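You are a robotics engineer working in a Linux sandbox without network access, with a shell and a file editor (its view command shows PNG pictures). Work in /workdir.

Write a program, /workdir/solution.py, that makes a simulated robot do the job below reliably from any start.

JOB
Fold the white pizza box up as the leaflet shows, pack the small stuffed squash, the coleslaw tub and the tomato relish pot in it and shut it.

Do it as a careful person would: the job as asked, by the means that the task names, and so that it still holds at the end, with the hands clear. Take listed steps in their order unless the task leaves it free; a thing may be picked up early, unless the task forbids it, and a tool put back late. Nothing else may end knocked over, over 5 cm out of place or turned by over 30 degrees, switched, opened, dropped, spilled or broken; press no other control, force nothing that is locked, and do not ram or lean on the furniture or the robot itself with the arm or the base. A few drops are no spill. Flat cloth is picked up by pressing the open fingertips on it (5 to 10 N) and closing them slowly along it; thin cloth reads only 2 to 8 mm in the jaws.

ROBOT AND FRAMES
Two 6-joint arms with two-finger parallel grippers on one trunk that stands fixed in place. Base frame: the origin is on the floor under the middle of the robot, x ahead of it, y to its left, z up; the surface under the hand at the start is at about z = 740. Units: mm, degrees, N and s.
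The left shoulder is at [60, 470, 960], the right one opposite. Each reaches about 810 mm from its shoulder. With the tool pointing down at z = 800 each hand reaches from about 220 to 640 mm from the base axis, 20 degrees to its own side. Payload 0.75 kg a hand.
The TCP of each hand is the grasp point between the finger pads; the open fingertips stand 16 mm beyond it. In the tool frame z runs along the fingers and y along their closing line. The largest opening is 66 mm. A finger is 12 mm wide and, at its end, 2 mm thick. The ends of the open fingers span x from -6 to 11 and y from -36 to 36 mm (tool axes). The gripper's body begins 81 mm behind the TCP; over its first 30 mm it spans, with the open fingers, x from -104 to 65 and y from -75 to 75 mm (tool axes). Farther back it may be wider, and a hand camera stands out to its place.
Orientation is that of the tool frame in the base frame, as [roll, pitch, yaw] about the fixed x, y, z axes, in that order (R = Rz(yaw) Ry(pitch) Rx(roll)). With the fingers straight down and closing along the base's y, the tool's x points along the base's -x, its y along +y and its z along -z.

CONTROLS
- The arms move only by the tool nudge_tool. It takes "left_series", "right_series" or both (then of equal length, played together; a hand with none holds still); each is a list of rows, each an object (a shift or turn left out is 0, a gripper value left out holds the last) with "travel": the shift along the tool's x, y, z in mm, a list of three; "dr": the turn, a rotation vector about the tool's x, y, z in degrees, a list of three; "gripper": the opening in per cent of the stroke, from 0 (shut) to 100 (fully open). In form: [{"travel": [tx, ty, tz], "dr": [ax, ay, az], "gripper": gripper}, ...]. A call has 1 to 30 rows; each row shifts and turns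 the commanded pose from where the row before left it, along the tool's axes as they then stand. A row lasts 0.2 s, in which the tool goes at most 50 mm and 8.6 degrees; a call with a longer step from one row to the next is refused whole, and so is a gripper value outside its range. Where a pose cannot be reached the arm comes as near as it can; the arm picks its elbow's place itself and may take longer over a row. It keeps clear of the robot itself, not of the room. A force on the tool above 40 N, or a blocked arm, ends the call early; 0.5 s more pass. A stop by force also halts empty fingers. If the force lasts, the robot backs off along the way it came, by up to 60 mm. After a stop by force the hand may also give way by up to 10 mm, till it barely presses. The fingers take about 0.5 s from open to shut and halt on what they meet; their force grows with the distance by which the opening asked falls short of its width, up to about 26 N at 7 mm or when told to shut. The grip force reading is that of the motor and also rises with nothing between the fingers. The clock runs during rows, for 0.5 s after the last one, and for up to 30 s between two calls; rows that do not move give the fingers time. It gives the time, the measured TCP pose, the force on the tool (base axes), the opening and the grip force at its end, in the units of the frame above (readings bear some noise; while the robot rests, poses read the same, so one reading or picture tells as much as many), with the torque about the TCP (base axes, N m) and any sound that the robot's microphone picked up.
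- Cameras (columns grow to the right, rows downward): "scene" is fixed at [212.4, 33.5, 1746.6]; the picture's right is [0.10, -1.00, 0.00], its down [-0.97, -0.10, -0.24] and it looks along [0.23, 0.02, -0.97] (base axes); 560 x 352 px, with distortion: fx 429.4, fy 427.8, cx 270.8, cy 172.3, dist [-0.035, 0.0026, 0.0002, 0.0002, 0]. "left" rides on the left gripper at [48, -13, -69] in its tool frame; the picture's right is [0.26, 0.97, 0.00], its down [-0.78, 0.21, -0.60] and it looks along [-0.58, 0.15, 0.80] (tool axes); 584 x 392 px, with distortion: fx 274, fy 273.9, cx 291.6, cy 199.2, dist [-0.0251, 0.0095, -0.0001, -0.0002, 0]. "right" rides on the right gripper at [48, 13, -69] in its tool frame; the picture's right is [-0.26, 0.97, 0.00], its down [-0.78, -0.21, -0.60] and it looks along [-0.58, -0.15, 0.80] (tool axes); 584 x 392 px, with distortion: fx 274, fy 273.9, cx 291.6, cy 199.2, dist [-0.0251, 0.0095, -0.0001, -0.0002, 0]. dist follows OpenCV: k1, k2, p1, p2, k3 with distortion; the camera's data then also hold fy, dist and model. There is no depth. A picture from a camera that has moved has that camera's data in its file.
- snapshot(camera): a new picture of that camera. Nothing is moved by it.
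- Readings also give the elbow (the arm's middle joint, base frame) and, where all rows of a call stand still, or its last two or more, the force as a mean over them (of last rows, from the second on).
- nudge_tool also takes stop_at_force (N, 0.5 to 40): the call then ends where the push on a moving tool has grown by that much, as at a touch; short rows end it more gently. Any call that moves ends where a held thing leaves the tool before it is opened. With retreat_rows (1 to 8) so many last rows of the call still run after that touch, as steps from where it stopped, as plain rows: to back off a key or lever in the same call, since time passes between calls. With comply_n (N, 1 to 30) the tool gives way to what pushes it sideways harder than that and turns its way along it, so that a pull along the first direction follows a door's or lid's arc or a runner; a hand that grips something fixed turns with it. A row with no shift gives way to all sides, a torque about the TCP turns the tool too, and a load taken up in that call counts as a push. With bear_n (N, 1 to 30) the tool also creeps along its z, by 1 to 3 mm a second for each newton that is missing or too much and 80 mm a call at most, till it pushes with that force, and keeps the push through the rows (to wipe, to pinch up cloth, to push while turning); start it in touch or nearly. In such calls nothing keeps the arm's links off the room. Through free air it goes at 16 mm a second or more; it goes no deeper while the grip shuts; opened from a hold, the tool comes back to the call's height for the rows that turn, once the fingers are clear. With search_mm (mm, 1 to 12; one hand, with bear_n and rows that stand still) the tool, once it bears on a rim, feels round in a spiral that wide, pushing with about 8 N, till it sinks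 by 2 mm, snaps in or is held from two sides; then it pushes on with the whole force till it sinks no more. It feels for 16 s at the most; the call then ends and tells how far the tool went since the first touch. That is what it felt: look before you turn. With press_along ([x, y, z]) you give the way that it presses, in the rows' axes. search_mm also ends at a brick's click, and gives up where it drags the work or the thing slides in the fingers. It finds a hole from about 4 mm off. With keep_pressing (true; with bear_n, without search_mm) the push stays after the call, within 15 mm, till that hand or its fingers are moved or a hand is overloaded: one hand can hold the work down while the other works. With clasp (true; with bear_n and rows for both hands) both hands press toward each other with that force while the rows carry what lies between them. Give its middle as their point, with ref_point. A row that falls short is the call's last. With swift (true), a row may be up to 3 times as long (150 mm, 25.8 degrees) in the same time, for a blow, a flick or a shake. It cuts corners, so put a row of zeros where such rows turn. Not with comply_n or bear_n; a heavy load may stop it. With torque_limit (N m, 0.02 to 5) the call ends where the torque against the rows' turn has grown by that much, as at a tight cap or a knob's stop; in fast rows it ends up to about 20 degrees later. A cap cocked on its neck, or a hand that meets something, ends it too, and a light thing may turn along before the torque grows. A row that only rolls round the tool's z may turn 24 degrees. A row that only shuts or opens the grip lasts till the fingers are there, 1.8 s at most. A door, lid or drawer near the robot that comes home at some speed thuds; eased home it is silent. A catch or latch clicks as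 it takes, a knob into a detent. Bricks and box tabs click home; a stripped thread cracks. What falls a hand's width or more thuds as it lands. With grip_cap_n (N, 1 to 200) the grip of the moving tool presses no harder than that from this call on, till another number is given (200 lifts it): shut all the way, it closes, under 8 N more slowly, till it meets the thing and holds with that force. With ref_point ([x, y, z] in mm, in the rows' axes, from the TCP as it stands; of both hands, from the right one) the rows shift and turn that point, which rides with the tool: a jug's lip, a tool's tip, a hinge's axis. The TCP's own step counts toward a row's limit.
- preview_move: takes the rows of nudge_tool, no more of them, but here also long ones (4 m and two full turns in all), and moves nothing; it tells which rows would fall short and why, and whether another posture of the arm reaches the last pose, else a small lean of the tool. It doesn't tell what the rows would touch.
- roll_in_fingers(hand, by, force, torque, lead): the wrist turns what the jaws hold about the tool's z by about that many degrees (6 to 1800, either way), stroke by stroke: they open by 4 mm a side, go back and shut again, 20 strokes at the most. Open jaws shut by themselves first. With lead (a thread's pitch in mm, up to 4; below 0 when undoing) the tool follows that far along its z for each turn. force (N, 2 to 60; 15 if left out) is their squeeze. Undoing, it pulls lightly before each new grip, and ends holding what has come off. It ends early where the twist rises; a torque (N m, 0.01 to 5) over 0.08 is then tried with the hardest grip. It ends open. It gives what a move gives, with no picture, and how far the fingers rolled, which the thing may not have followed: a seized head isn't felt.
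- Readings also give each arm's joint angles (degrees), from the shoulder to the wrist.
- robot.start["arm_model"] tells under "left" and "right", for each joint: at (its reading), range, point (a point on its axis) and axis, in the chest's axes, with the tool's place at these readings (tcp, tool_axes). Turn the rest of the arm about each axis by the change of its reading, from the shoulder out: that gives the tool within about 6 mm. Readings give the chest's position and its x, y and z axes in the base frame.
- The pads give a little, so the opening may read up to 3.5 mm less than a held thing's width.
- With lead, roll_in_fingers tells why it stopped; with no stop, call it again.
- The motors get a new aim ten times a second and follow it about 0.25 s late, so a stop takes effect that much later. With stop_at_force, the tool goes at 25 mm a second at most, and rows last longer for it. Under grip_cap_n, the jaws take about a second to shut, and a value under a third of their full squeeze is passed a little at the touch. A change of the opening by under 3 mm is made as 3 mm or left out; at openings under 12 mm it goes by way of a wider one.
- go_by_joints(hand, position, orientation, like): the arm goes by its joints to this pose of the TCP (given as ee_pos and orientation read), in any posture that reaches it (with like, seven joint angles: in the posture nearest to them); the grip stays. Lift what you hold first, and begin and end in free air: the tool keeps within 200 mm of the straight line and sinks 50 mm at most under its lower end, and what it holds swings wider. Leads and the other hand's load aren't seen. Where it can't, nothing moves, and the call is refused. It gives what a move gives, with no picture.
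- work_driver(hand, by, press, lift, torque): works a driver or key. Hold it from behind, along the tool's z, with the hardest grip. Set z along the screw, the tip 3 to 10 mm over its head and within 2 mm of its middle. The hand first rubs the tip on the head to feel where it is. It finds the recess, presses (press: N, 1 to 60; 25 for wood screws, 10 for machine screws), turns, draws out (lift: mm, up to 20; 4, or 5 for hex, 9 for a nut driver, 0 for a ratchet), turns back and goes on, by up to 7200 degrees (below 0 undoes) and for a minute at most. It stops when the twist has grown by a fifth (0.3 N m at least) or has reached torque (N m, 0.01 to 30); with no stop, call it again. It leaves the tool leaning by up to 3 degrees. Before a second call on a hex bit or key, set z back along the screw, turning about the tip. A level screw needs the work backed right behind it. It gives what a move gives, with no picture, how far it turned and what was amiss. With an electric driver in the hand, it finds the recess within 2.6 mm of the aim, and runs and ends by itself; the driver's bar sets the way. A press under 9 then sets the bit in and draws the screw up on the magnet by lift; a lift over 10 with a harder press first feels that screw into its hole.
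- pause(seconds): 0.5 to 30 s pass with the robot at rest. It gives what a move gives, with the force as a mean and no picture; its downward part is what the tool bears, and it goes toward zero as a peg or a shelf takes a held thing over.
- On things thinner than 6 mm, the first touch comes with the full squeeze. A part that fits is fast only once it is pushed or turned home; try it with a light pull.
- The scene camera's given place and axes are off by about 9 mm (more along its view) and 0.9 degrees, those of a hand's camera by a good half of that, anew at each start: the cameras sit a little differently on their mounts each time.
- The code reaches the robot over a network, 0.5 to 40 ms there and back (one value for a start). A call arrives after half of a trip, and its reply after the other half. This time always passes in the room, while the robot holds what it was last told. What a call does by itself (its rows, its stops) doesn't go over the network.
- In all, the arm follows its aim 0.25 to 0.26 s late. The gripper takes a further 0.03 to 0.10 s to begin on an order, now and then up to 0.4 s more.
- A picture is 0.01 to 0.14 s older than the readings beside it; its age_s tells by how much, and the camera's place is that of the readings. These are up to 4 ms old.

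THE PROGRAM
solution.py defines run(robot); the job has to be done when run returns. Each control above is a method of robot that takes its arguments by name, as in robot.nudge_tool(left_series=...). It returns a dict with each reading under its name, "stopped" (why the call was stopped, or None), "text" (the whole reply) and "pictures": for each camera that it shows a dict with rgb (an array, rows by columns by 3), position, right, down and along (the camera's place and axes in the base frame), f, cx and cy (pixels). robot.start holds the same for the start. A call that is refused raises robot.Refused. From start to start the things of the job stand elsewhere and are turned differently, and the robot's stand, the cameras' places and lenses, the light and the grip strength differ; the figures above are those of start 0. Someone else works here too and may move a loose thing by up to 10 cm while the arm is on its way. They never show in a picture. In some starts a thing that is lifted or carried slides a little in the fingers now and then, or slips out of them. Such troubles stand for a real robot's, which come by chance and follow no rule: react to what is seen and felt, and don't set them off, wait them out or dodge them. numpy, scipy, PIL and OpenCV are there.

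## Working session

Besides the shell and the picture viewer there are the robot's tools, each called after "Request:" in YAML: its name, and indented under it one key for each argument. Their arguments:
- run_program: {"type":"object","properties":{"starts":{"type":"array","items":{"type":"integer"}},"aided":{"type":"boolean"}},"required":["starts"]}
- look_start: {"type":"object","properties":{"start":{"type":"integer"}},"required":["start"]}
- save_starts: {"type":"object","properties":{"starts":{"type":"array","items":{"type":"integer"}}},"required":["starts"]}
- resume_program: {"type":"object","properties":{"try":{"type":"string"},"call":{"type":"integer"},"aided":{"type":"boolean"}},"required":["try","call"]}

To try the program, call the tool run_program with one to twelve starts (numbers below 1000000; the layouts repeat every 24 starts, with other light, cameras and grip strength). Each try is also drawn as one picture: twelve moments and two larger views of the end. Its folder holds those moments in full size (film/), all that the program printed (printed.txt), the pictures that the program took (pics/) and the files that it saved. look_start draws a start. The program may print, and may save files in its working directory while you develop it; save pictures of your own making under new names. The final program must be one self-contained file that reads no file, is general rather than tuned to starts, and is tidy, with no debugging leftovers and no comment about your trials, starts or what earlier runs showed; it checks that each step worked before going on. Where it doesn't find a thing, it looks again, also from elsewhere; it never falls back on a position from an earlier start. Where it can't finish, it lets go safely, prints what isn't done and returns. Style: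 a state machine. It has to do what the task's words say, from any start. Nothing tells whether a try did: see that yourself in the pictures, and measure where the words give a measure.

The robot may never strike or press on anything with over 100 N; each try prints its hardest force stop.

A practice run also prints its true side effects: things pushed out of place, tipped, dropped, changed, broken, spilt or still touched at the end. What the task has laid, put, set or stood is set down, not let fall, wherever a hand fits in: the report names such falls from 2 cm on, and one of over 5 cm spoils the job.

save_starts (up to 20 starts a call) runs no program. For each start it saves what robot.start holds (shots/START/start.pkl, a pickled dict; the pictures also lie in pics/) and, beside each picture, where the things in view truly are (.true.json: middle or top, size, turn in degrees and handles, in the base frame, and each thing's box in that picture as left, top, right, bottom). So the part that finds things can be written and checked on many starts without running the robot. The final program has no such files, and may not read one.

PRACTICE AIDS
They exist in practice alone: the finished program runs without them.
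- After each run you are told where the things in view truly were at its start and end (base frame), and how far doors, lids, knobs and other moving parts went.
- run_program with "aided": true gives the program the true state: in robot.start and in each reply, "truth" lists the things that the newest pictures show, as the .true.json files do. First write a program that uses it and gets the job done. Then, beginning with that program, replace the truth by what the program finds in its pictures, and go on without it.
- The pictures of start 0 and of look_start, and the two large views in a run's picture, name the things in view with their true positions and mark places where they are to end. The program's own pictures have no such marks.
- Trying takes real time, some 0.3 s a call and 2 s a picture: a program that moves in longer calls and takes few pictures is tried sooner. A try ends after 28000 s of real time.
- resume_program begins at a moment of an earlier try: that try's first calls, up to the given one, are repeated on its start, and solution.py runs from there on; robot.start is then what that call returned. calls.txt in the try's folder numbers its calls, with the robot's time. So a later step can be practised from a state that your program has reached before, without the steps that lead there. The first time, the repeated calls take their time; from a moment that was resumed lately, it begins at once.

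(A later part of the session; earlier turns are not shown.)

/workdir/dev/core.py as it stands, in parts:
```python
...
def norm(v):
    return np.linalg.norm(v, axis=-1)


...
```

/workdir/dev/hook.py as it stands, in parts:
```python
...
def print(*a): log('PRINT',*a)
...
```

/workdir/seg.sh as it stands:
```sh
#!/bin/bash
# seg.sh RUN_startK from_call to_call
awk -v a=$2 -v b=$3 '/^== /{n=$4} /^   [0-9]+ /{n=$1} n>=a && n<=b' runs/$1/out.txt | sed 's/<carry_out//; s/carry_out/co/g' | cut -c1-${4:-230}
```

```bash
cd /workdir; ./seg.sh 090_start14 516 640 185 | grep -v -E "home_in|travel:419<(find|calibrate)" | head -90
```

```text
   516 lift:1738 r e [7.7 -4.4 11.1] tip [104.0 -211.0 21.3] F [4.7 2.1 -0.2] op 7.5/3 fwg=73 box 376,-101 -6
PRINT raise lid: the lid's wing is not between the fingers
   517 let_go:436<run l e [0.9 0.7 -0.2] tip [-21.2 18.5 98.8] F [0.9 0.3 -3.1] op 65.4/0 fwg=82 box 375,-99 -5
   518 let_go:436<run r e [-3.0 -6.1 7.3] tip [105.9 -213.6 117.6] F [0.1 0.6 -3.2] op 65.7/0 fwg=48 box 371,-98 -7
== raise_lid call 518 t 788 cpu 47 angles ns=89 fs=89 nfe=89 ffe=89 nbe=101 fbe=98 fw=90 wt=84 iw=95 nw=47 fwg=47 fl=104
 STEP RaiseLid {'wing': 1, 'finger': 1} margin 44 at [376.9 -98.3] -5 cpu 0.0
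   519 park:425 r e [-21.4 -2.1 -8.9] tip [-7.8 -446.4 241.1] F [3.0 0.6 -0.1] op 65.7/0 box 371,-98 -7
   520 travel:419<approach l e [-2.2 -0.2 2.4] tip [-16.5 4.6 95.2] F [-4.2 6.1 0.9] op 65.4/0 box 371,-98 -7
  LOOK 110 left 95 0.92 blur 0.9 moved [-6.2 -0.5] -1.6 err [-0.3 -0.2] -0.1 rise -0.0 [0.0 -0.1] 0.1s
   522 co:1721<step l e [-1.1 -0.6 -0.1] tip [-21.3 4.2 12.7] F [0.2 -0.9 2.1] op 0.0/20 box 371,-98 -7
   523 touch:1277 l e [-2.0 0.8 -0.5] tip [-22.5 6.6 2.4] F [3.2 -2.8 21.9] op 0.0/20 box 371,-99 -7
   524 travel:419<approach r e [5.2 5.6 3.6] tip [96.3 -204.4 99.4] F [-3.5 -1.8 1.3] op 65.7/0 box 371,-99 -7
  LOOK 111 right 60 0.80 blur 1.1 moved [1.0 1.3] 0.0 err [0.6 2.1] -0.0 rise -0.0 [-0.2 0.1] 0.1s
   529 lift:1738 r e [4.5 -0.7 12.6] tip [100.4 -209.0 22.9] F [-1.4 -1.0 5.3] op 3.8/25 fwg=81 box 371,-99 -7
   530 lift:1741 r e [-7.2 -0.5 7.2] tip [96.1 -129.5 122.1] F [-5.5 -2.7 -9.8] op 2.3/14 bw=58 l=-2 fwg=88 box 368,-101 -9 z743 t1
   532 lift:1745 r e [-5.7 1.5 10.9] tip [99.1 -177.7 85.5] F [-1.2 3.2 -0.5] op 3.2/17 bw=28 l=5 fwg=84 box 368,-101 -9
   533 lift:1746 r e [-0.6 -2.6 12.0] tip [101.6 -182.5 86.2] F [-3.5 -1.9 0.1] op 50.1/0 bw=22 fwg=51 box 368,-100 -9
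   534 withdraw:1262<lift r e [-5.8 -5.9 7.8] tip [97.5 -209.6 168.5] F [4.8 2.4 -0.6] op 66.0/0 box 368,-100 -9
  LOOK 112 right 69 0.78 blur 1.7 moved [-3.7 -1.7] -1.6 err [-0.3 1.8] 0.3 rise -0.0 [0.0 -0.0] bw 23(22)~1.1 l -1(5)~1.7 fwg 51(51)~1.1 0.5s
   536 travel:419<lean_over r e [6.2 3.4 -1.6] tip [10.5 -334.7 80.3] F [-1.9 0.7 0.6] op 66.0/0 box 368,-100 -9
   539 lean_over:1756 r e [4.8 -0.5 3.5] tip [5.7 -253.0 62.0] F [0.7 -0.7 1.2] op 66.0/0 box 368,-100 -9
   540 lean_over:1757 r e [0.2 -7.4 11.4] tip [0.5 -78.1 174.0] F [0.1 -0.3 -2.8] op 66.0/0 bw=87 l=8 box 368,-100 -9
   541 lean_over:1758 r e [-0.4 -9.1 2.5] tip [-0.2 -80.9 165.1] F [0.0 0.4 2.8] op 46.3/1 fl=108 box 368,-100 -9
   542 lean_over:1759 l e [1.7 -1.4 1.2] tip [-29.6 175.2 139.0] F [3.9 -2.5 -1.2] op 0.0/20 fl=111 box 368,-100 -9
   543 lean_over:1761 r e [19.6 -8.5 25.7] tip [5.7 -40.0 129.4] F [-2.6 -3.6 2.1] op 49.1/1 bw=91 l=29 fl=140 box 390,-55 -12
   545 lean_over:1763 r e [-6.9 -3.9 -1.7] tip [-16.5 -262.1 168.2] F [2.5 -0.1 -2.1] op 66.0/0 l=13 fl=104 box 391,-53 -10
   546 park:425 r e [-20.7 -9.3 -0.8] tip [5.1 -500.1 249.0] F [0.4 0.3 -1.6] op 66.0/0 bw=44 box 391,-53 -10
   547 co:1729<step l e [-0.4 -0.7 3.5] tip [-49.2 124.9 141.4] F [2.0 -1.3 -1.3] op 65.7/0 box 391,-53 -10
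  LOOK 113 left FAILED box 391,-53 -10
  LOOK 114 left FAILED box 391,-53 -10
  LOOK 115 left 64 0.67 blur 2.8 moved [15.1 47.1] -1.8 err [-0.7 -1.1] -0.4 rise -0.2 [0.1 0.2] bw 39(44)~3.0 l 23(13)~4.9 nw 38(47)~6.0 fwg 40(51)~5.2 2.1s
  LOOK 116 left FAILED box 391,-53 -10
   555 park:425<see_from_above l e [0.5 -0.5 -0.8] tip [-162.5 572.7 249.2] F [2.6 0.4 -0.3] op 65.7/0 box 391,-53 -10
  LOOK 117 scene 31 0.67 blur 7.3 moved [-1.4 1.2] 0.7 err [-2.1 0.1] 0.3 rise -3.2 [-0.1 0.1] bw 38(44)~2.4 l 21(13)~3.2 nw 38(47)~5.7 fwg 41(51)~5.1 3.5s
== raise_lid call 556 t 878 cpu 60 angles ns=90 fs=88 nfe=89 ffe=89 nbe=102 fbe=98 fw=90 wt=83 iw=95 bw=38 l=21 nw=38 fwg=41 fl=102
 CARRY Slide [-101.7 40.0 28.0] [388.9 -52.5] -10 -> [364.9 -112.5] -10
   557 travel:419<approach r e [17.3 6.4 10.0] tip [-86.2 46.3 97.9] F [0.4 0.1 0.7] op 66.0/0 box 391,-53 -10
  LOOK 118 right 40 0.75 blur 1.3 moved [1.4 0.1] -0.3 err [-0.7 0.2] -0.0 rise 0.5 [-0.1 -0.1] bw 38(44)~2.4 l 21(13)~3.2 nw 38(47)~5.7 fwg 41(51)~5.1 0.4s
   562 carry:1051<g r e [-2.5 2.2 7.6] tip [-104.8 42.6 35.6] F [0.6 1.2 0.9] op 23.7/0 box 391,-53 -10
   563 carry:1052<g r e [-2.4 1.8 6.0] tip [-102.7 41.5 34.0] F [-0.8 -3.9 7.9] op 2.0/25 box 389,-52 -10
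   564 carry:1054<g r e [-0.6 6.8 5.2] tip [-102.6 41.6 34.1] F [2.7 5.6 3.4] op 2.0/25 box 367,-106 -9
   565 withdraw:1262<carry r e [-1.6 1.8 -2.3] tip [-103.8 36.4 85.6] F [0.4 0.5 -2.0] op 65.7/0 box 367,-106 -9
  LOOK 119 right 34 0.85 blur 1.4 moved [-0.2 5.9] 1.2 err [-1.1 -0.9] 0.4 rise -0.0 [-0.0 0.0] bw 38(44)~2.4 l 21(13)~3.2 nw 38(47)~5.7 fwg 41(51)~5.1 0.4s
 STEP RaiseLid {'wing': 1, 'finger': 1} margin 50 at [365.8 -106.7] -9 cpu 1.7
   567 park:425 r e [-11.5 7.9 -10.2] tip [20.0 -426.3 239.7] F [3.1 -0.4 1.3] op 65.7/0 box 367,-106 -9
   568 travel:419<approach l e [-4.4 -1.8 1.4] tip [-25.5 2.3 94.1] F [1.4 -1.5 1.4] op 65.7/0 box 367,-106 -9
  LOOK 120 left 73 0.87 blur 0.9 moved [0.6 0.9] -0.3 err [-0.5 0.0] 0.1 rise 0.1 [-0.0 -0.1] bw 39(44)~2.1 l 21(13)~3.2 nw 38(47)~5.7 fwg 41(51)~5.1 0.5s
   570 co:1721<step l e [1.3 0.5 -0.3] tip [-19.3 5.5 12.5] F [1.5 0.2 1.9] op 0.0/19 box 367,-106 -9
   571 touch:1277 l e [1.1 1.6 0.1] tip [-20.7 7.4 2.9] F [-1.0 1.9 21.4] op 0.0/20 box 368,-107 -9
   572 travel:419<lean_over r e [11.6 3.6 -3.8] tip [12.8 -258.8 159.4] F [0.2 0.5 1.6] op 65.7/0 box 368,-107 -9
   575 lean_over:1756 r e [0.9 0.1 10.4] tip [-0.3 -176.6 150.2] F [-2.0 -0.1 0.8] op 65.7/0 bw=49 box 368,-107 -9
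   576 lean_over:1757 r e [0.6 -0.9 15.0] tip [-0.6 -72.5 177.8] F [0.4 -0.2 -3.3] op 65.7/0 wt=82 bw=81 l=19 box 368,-107 -9
   577 lean_over:1758 r e [1.8 -3.6 5.5] tip [0.2 -76.2 168.5] F [-0.0 0.1 1.1] op 45.6/0 box 368,-107 -9
   578 lean_over:1759 l e [0.5 -1.4 0.4] tip [-37.9 117.0 138.2] F [3.2 -3.0 -2.0] op 0.0/20 bw=63 l=17 box 379,-52 -11
   579 lean_over:1761 r e [14.4 4.3 31.7] tip [7.1 -39.9 134.6] F [-2.8 -3.8 3.0] op 50.2/1 bw=91 l=28 fl=135 box 382,-49 -9
   581 lean_over:1763 r e [-2.9 -0.2 -0.5] tip [-8.5 -269.7 169.4] F [2.3 0.6 -2.1] op 66.0/0 l=13 fl=104 box 382,-48 -9
   582 park:425 r e [-10.3 -7.0 3.8] tip [16.7 -501.2 253.5] F [0.3 -0.4 -1.7] op 66.0/0 bw=44 box 382,-48 -9
   583 co:1729<step l e [-1.4 -0.2 2.6] tip [-38.0 115.0 140.4] F [-0.2 -0.5 -1.0] op 66.0/0 box 382,-48 -9
  LOOK 121 left FAILED box 382,-48 -9
  LOOK 122 left 69 0.64 blur 2.3 moved [3.9 57.9] 0.5 err [-2.5 -1.7] 0.6 rise -1.1 [-0.3 0.2] bw 42(44)~2.4 l 18(13)~3.6 nw 48(47)~2.1 fwg 38(51)~5.8 2.2s
== raise_lid call 586 t 952 cpu 66 angles ns=89 fs=89 nfe=89 ffe=89 nbe=101 fbe=98 fw=90 wt=83 iw=95 bw=42 l=18 nw=48 fwg=38 fl=102
 CARRY Slide [-101.8 40.0 28.0] [379.2 -49.3] -8 -> [367.2 -109.3] -8
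   587 park:425<carry l e [0.6 -1.7 -2.9] tip [-142.7 570.7 247.1] F [3.7 0.9 0.4] op 66.0/0 box 382,-48 -9
   588 travel:419<approach r e [11.3 9.1 15.8] tip [-93.1 46.8 103.8] F [0.1 0.8 1.4] op 66.0/0 box 382,-48 -9
  LOOK 123 right 43 0.75 blur 1.3 moved [0.2 0.9] -0.3 err [-2.4 -0.8] 0.3 rise 0.7 [-0.1 -0.1] l 18(13)~3.6 fwg 38(51)~5.8 0.8s
   593 carry:1051<g r e [1.0 1.2 7.8] tip [-103.3 40.1 35.7] F [-0.1 0.2 1.1] op 24.4/0 box 382,-48 -9
   594 carry:1052<g r e [1.3 0.9 7.2] tip [-103.2 40.8 35.1] F [-2.5 -6.6 9.1] op 2.0/25 box 382,-49 -9
   595 carry:1054<g r e [0.3 6.0 6.4] tip [-102.1 42.2 35.3] F [1.1 5.2 4.7] op 2.0/24 box 370,-103 -7
   596 withdraw:1262<carry r e [0.3 -0.3 -0.1] tip [-102.4 35.7 87.8] F [0.1 1.9 -1.7] op 65.5/0 box 370,-103 -7
  LOOK 124 right 36 0.84 blur 1.4 moved [0.3 6.0] 1.1 err [-1.6 -0.6] -0.3 rise -0.2 [-0.0 0.0] l 18(13)~3.6 fwg 38(51)~5.8 0.3s
 STEP RaiseLid {'wing': 1, 'finger': 1} margin 50 at [368.4 -103.4] -7 cpu 2.2
   598 park:425 r e [-16.4 5.6 -11.5] tip [-2.6 -432.7 238.5] F [3.6 -1.2 0.6] op 65.5/0 box 370,-103 -7
   599 travel:419<approach l e [-2.9 -1.8 -0.1] tip [-24.5 2.9 92.7] F [0.4 -0.5 0.4] op 66.0/0 box 370,-103 -7
  LOOK 125 left 69 0.86 blur 1.0 moved [1.0 0.8] -0.2 err [-0.6 0.3] -0.5 rise 0.2 [0.0 -0.1] l 18(13)~3.6 fwg 38(51)~5.8 0.4s
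   601 co:1721<step l e [4.8 3.0 -0.2] tip [-15.7 8.4 12.6] F [0.3 1.1 1.9] op 0.0/19 box 370,-103 -7
   602 touch:1277 l e [2.3 2.3 0.3] tip [-18.3 7.7 3.2] F [1.5 -0.6 18.3] op 0.0/20 box 370,-103 -7
   603 travel:419<lean_over r e [3.7 3.2 -4.2] tip [2.7 -258.2 159.8] F [0.5 0.3 2.1] op 65.5/0 box 370,-103 -7
   606 lean_over:1756 r e [4.3 -1.7 8.3] tip [2.4 -177.3 148.9] F [-1.2 -1.5 0.6] op 65.5/0 bw=49 box 370,-103 -7
   607 lean_over:1757 r e [4.6 -0.6 22.9] tip [3.9 -72.4 185.7] F [0.7 -0.1 -2.2] op 65.7/0 bw=80 l=19 box 370,-103 -7
   608 lean_over:1758 r e [4.9 -2.9 10.8] tip [3.8 -75.9 173.8] F [0.5 -0.2 1.8] op 45.6/0 box 370,-103 -7
   609 lean_over:1759 l e [-2.5 -3.3 0.3] tip [-34.2 125.2 138.2] F [3.4 -3.3 -1.5] op 0.0/20 bw=66 l=17 box 376,-57 -8
   610 lean_over:1761 r e [18.6 9.2 40.0] tip [16.4 -33.4 142.4] F [-4.2 -3.6 2.5] op 50.1/0 bw=91 l=29 fl=125 box 378,-46 -7
   612 lean_over:1763 r e [3.3 0.4 4.9] tip [0.5 -266.8 174.9] F [2.7 0.7 -1.6] op 65.7/0 l=13 fl=104 box 378,-46 -7
   613 park:425 r e [-5.7 -6.4 11.6] tip [8.6 -502.7 261.3] F [-0.1 0.6 -0.6] op 65.7/0 bw=44 box 378,-46 -7
   614 co:1729<step l e [-4.4 -1.4 2.0] tip [-34.6 116.6 139.9] F [0.0 0.5 -0.7] op 65.8/0 box 378,-46 -7
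  LOOK 126 left FAILED box 378,-46 -7
  LOOK 127 left 68 0.64 blur 2.6 moved [-0.4 56.1] 0.1 err [-1.5 -1.2] -0.4 rise -0.8 [-0.1 -0.0] bw 43(44)~2.4 l 18(13)~3.7 nw 49(47)~1.9 fwg 38(51)~5.8 2.0s
== raise_lid call 617 t 1028 cpu 72 angles ns=89 fs=89 nfe=89 ffe=89 nbe=101 fbe=98 fw=91 wt=83 iw=95 bw=43 l=18 nw=49 fwg=38 fl=103
 CARRY Slide [-101.9 40.0 28.0] [376.4 -47.0] -7 -> [376.4 -107.0] -7
   618 park:425<carry l e [1.5 -2.6 2.3] tip [-117.5 573.0 252.3] F [3.1 0.4 0.1] op 65.8/0 box 378,-46 -7
```

```bash
cd /workdir; for s in 0 12 22 14; do echo start $s; grep -E "lean_over:17(5[6-9]|6)|^== pack" runs/090_start$s/out.txt | sed 's/<carry_out//' | cut -c1-170 | awk '/^== pack/{print substr($0,1,170); exit} {print}' | tail -7; done; python3 - <<'EOF'
import re,glob,numpy as np
for s in (0,12,14,22,18):
    E=[]
    for l in open('/workdir/runs/090_start%d/out.txt'%s):
        m=re.match(r'\s+(\d+) travel\S+ r e \[(.*?)\]',l)
        if m: E.append((int(m[1]),*map(float,m[2].split())))
    E=np.array(E); n=np.linalg.norm(E[:,1:],axis=1)
    print(s,[round(float(np.mean(n[(E[:,0]>=a)&(E[:,0]<a+100)])),1) for a in range(0,600,100) if np.any((E[:,0]>=a)&(E[:,0]<a+100))])
EOF
```

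```text
start 0
   510 lean_over:1756 r e [1.3 0.2 -2.7] tip [-0.8 -252.6 56.5] F [-1.5 0.1 2.4] op 66.0/0 box 446,-71 -9
   511 lean_over:1757 r e [4.6 -2.9 -1.7] tip [4.4 -76.4 161.1] F [0.2 0.2 -3.2] op 66.0/0 bw=88 l=9 box 446,-70 -9
   512 lean_over:1758 r e [5.8 -3.8 -0.7] tip [5.7 -77.6 161.3] F [1.2 0.1 9.7] op 47.6/4 bw=86 l=11 fl=125 box 446,-70 -9
   513 lean_over:1759 l e [0.4 -0.5 -3.0] tip [-28.2 175.4 134.8] F [4.6 -2.4 -2.1] op 0.0/20 box 446,-70 -9
   514 lean_over:1761 r e [7.0 1.1 7.1] tip [4.8 9.4 111.4] F [-4.6 -5.9 4.4] op 50.1/1 ns=88 l=56 nw=33 fwg=34 fl=107 box 449,-65 -10
   516 lean_over:1763 r e [3.0 -1.9 -1.0] tip [1.0 -223.9 169.0] F [3.4 1.0 -2.0] op 66.0/0 bw=48 l=31 nw=40 fl=104 box 449,-57 -9
== pack call 519 t 831 cpu 51 angles ns=88 fs=89 nfe=89 ffe=89 nbe=101 fbe=98 fw=88 wt=80 iw=92 bw=49 l=32 nw=38 fwg=39 fl=103
start 12
   503 lean_over:1756 r e [-0.9 -1.3 1.4] tip [0.1 -257.1 52.0] F [2.6 -1.5 -1.8] op 65.5/0 box 425,-79 8
   504 lean_over:1757 r e [-5.0 -3.3 7.0] tip [-4.2 -75.9 169.9] F [1.1 -1.1 -1.9] op 65.5/0 bw=88 l=9 box 425,-79 8
   505 lean_over:1758 r e [-4.5 -6.9 1.9] tip [-3.9 -81.0 164.5] F [0.6 -0.2 5.7] op 46.4/2 fl=113 box 425,-78 8
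   506 lean_over:1759 l e [-2.1 1.4 -0.4] tip [-32.6 176.2 137.4] F [2.1 -3.2 -1.4] op 0.0/18 box 425,-78 8
   507 lean_over:1761 r e [1.9 -2.5 17.9] tip [-2.4 -6.2 121.8] F [-4.9 -3.0 3.9] op 50.7/1 bw=91 l=48 fl=121 box 427,-61 6
   509 lean_over:1763 r e [-6.0 -1.0 6.3] tip [0.3 -242.3 176.3] F [-0.4 -0.0 -3.0] op 65.9/0 l=25 fwg=48 fl=104 box 424,-46 6
== pack call 512 t 823 cpu 56 angles ns=89 fs=90 nfe=90 ffe=89 nbe=100 fbe=98 fw=90 wt=82 iw=96 bw=46 l=27 nw=38 fwg=38 fl=103
start 22
   640 lean_over:1756 r e [-0.4 1.7 1.6] tip [-0.1 -250.7 55.7] F [1.9 -1.8 -2.5] op 66.1/0 box 303,-179 6 z742 t1
   641 lean_over:1757 r e [-6.0 -0.6 2.8] tip [-7.4 -70.8 165.4] F [0.2 -0.7 -2.0] op 66.1/0 bw=88 l=9 box 304,-179 6 z743 t1
   642 lean_over:1758 r e [-5.1 -1.0 -1.4] tip [-8.3 -72.6 160.6] F [0.8 -1.0 8.7] op 47.6/5 bw=91 l=6 fl=124 box 304,-178 7
   643 lean_over:1759 l e [1.8 -4.4 2.7] tip [-29.6 173.7 140.6] F [0.8 -4.5 -1.9] op 0.0/23 box 304,-178 7
   644 lean_over:1761 r e [-4.0 -1.1 6.3] tip [-11.3 12.1 110.8] F [-3.2 -2.4 7.9] op 49.8/1 l=57 nw=31 fwg=32 fl=110 box 308,-175 7
   646 lean_over:1763 r e [-5.7 1.4 0.9] tip [-3.3 -224.8 170.9] F [-2.7 1.6 0.4] op 65.8/0 l=32 nw=36 fwg=41 fl=104 box 303,-159 5
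== pack call 651 t 1036 cpu 61 angles ns=89 fs=89 nfe=89 ffe=89 nbe=99 fbe=100 fw=87 wt=82 iw=95 bw=51 l=29 nw=38 fwg=39 fl=105
start 14
   637 lean_over:1756 r e [-1.5 -2.7 6.4] tip [-4.1 -177.5 146.9] F [-1.7 -1.0 1.5] op 66.0/0 bw=48 box 379,-101 -7
   638 lean_over:1757 r e [0.8 -5.2 11.9] tip [-1.1 -77.1 174.5] F [0.5 -0.6 -2.7] op 66.0/0 bw=80 l=19 box 379,-101 -7
   639 lean_over:1758 r e [0.3 -8.2 0.7] tip [-1.9 -81.2 163.3] F [0.1 -0.3 2.9] op 46.5/1 bw=77 l=21 fl=107 box 379,-101 -7
   640 lean_over:1759 l e [2.2 -4.3 2.0] tip [-27.6 171.7 139.8] F [3.7 -3.3 -1.6] op 0.0/19 box 379,-101 -7
   641 lean_over:1761 r e [16.4 -2.0 27.8] tip [4.9 -7.3 130.9] F [-2.5 -2.4 2.2] op 50.3/0 bw=91 l=44 fl=110 box 391,-82 -9
   643 lean_over:1763 r e [-3.9 -1.4 -1.9] tip [-4.5 -250.8 168.1] F [3.3 0.3 -1.9] op 65.9/0 l=23 fl=104 box 390,-62 -9
== pack call 646 t 1098 cpu 76 angles ns=91 fs=88 nfe=89 ffe=89 nbe=101 fbe=98 fw=90 wt=83 iw=95 bw=46 l=23 nw=38 fwg=39 fl=103
0 [3.0, 3.1, 2.7, 2.9, 2.4, 4.1]
12 [2.8, 3.8, 1.9, 2.6, 4.0, 4.5]
14 [2.6, 2.9, 4.4, 3.1, 4.6, 14.6]
22 [2.6, 3.1, 3.2, 3.8, 3.4, 4.5]
18 [2.2, 2.2, 2.0, 2.3, 4.2, 4.8]
```

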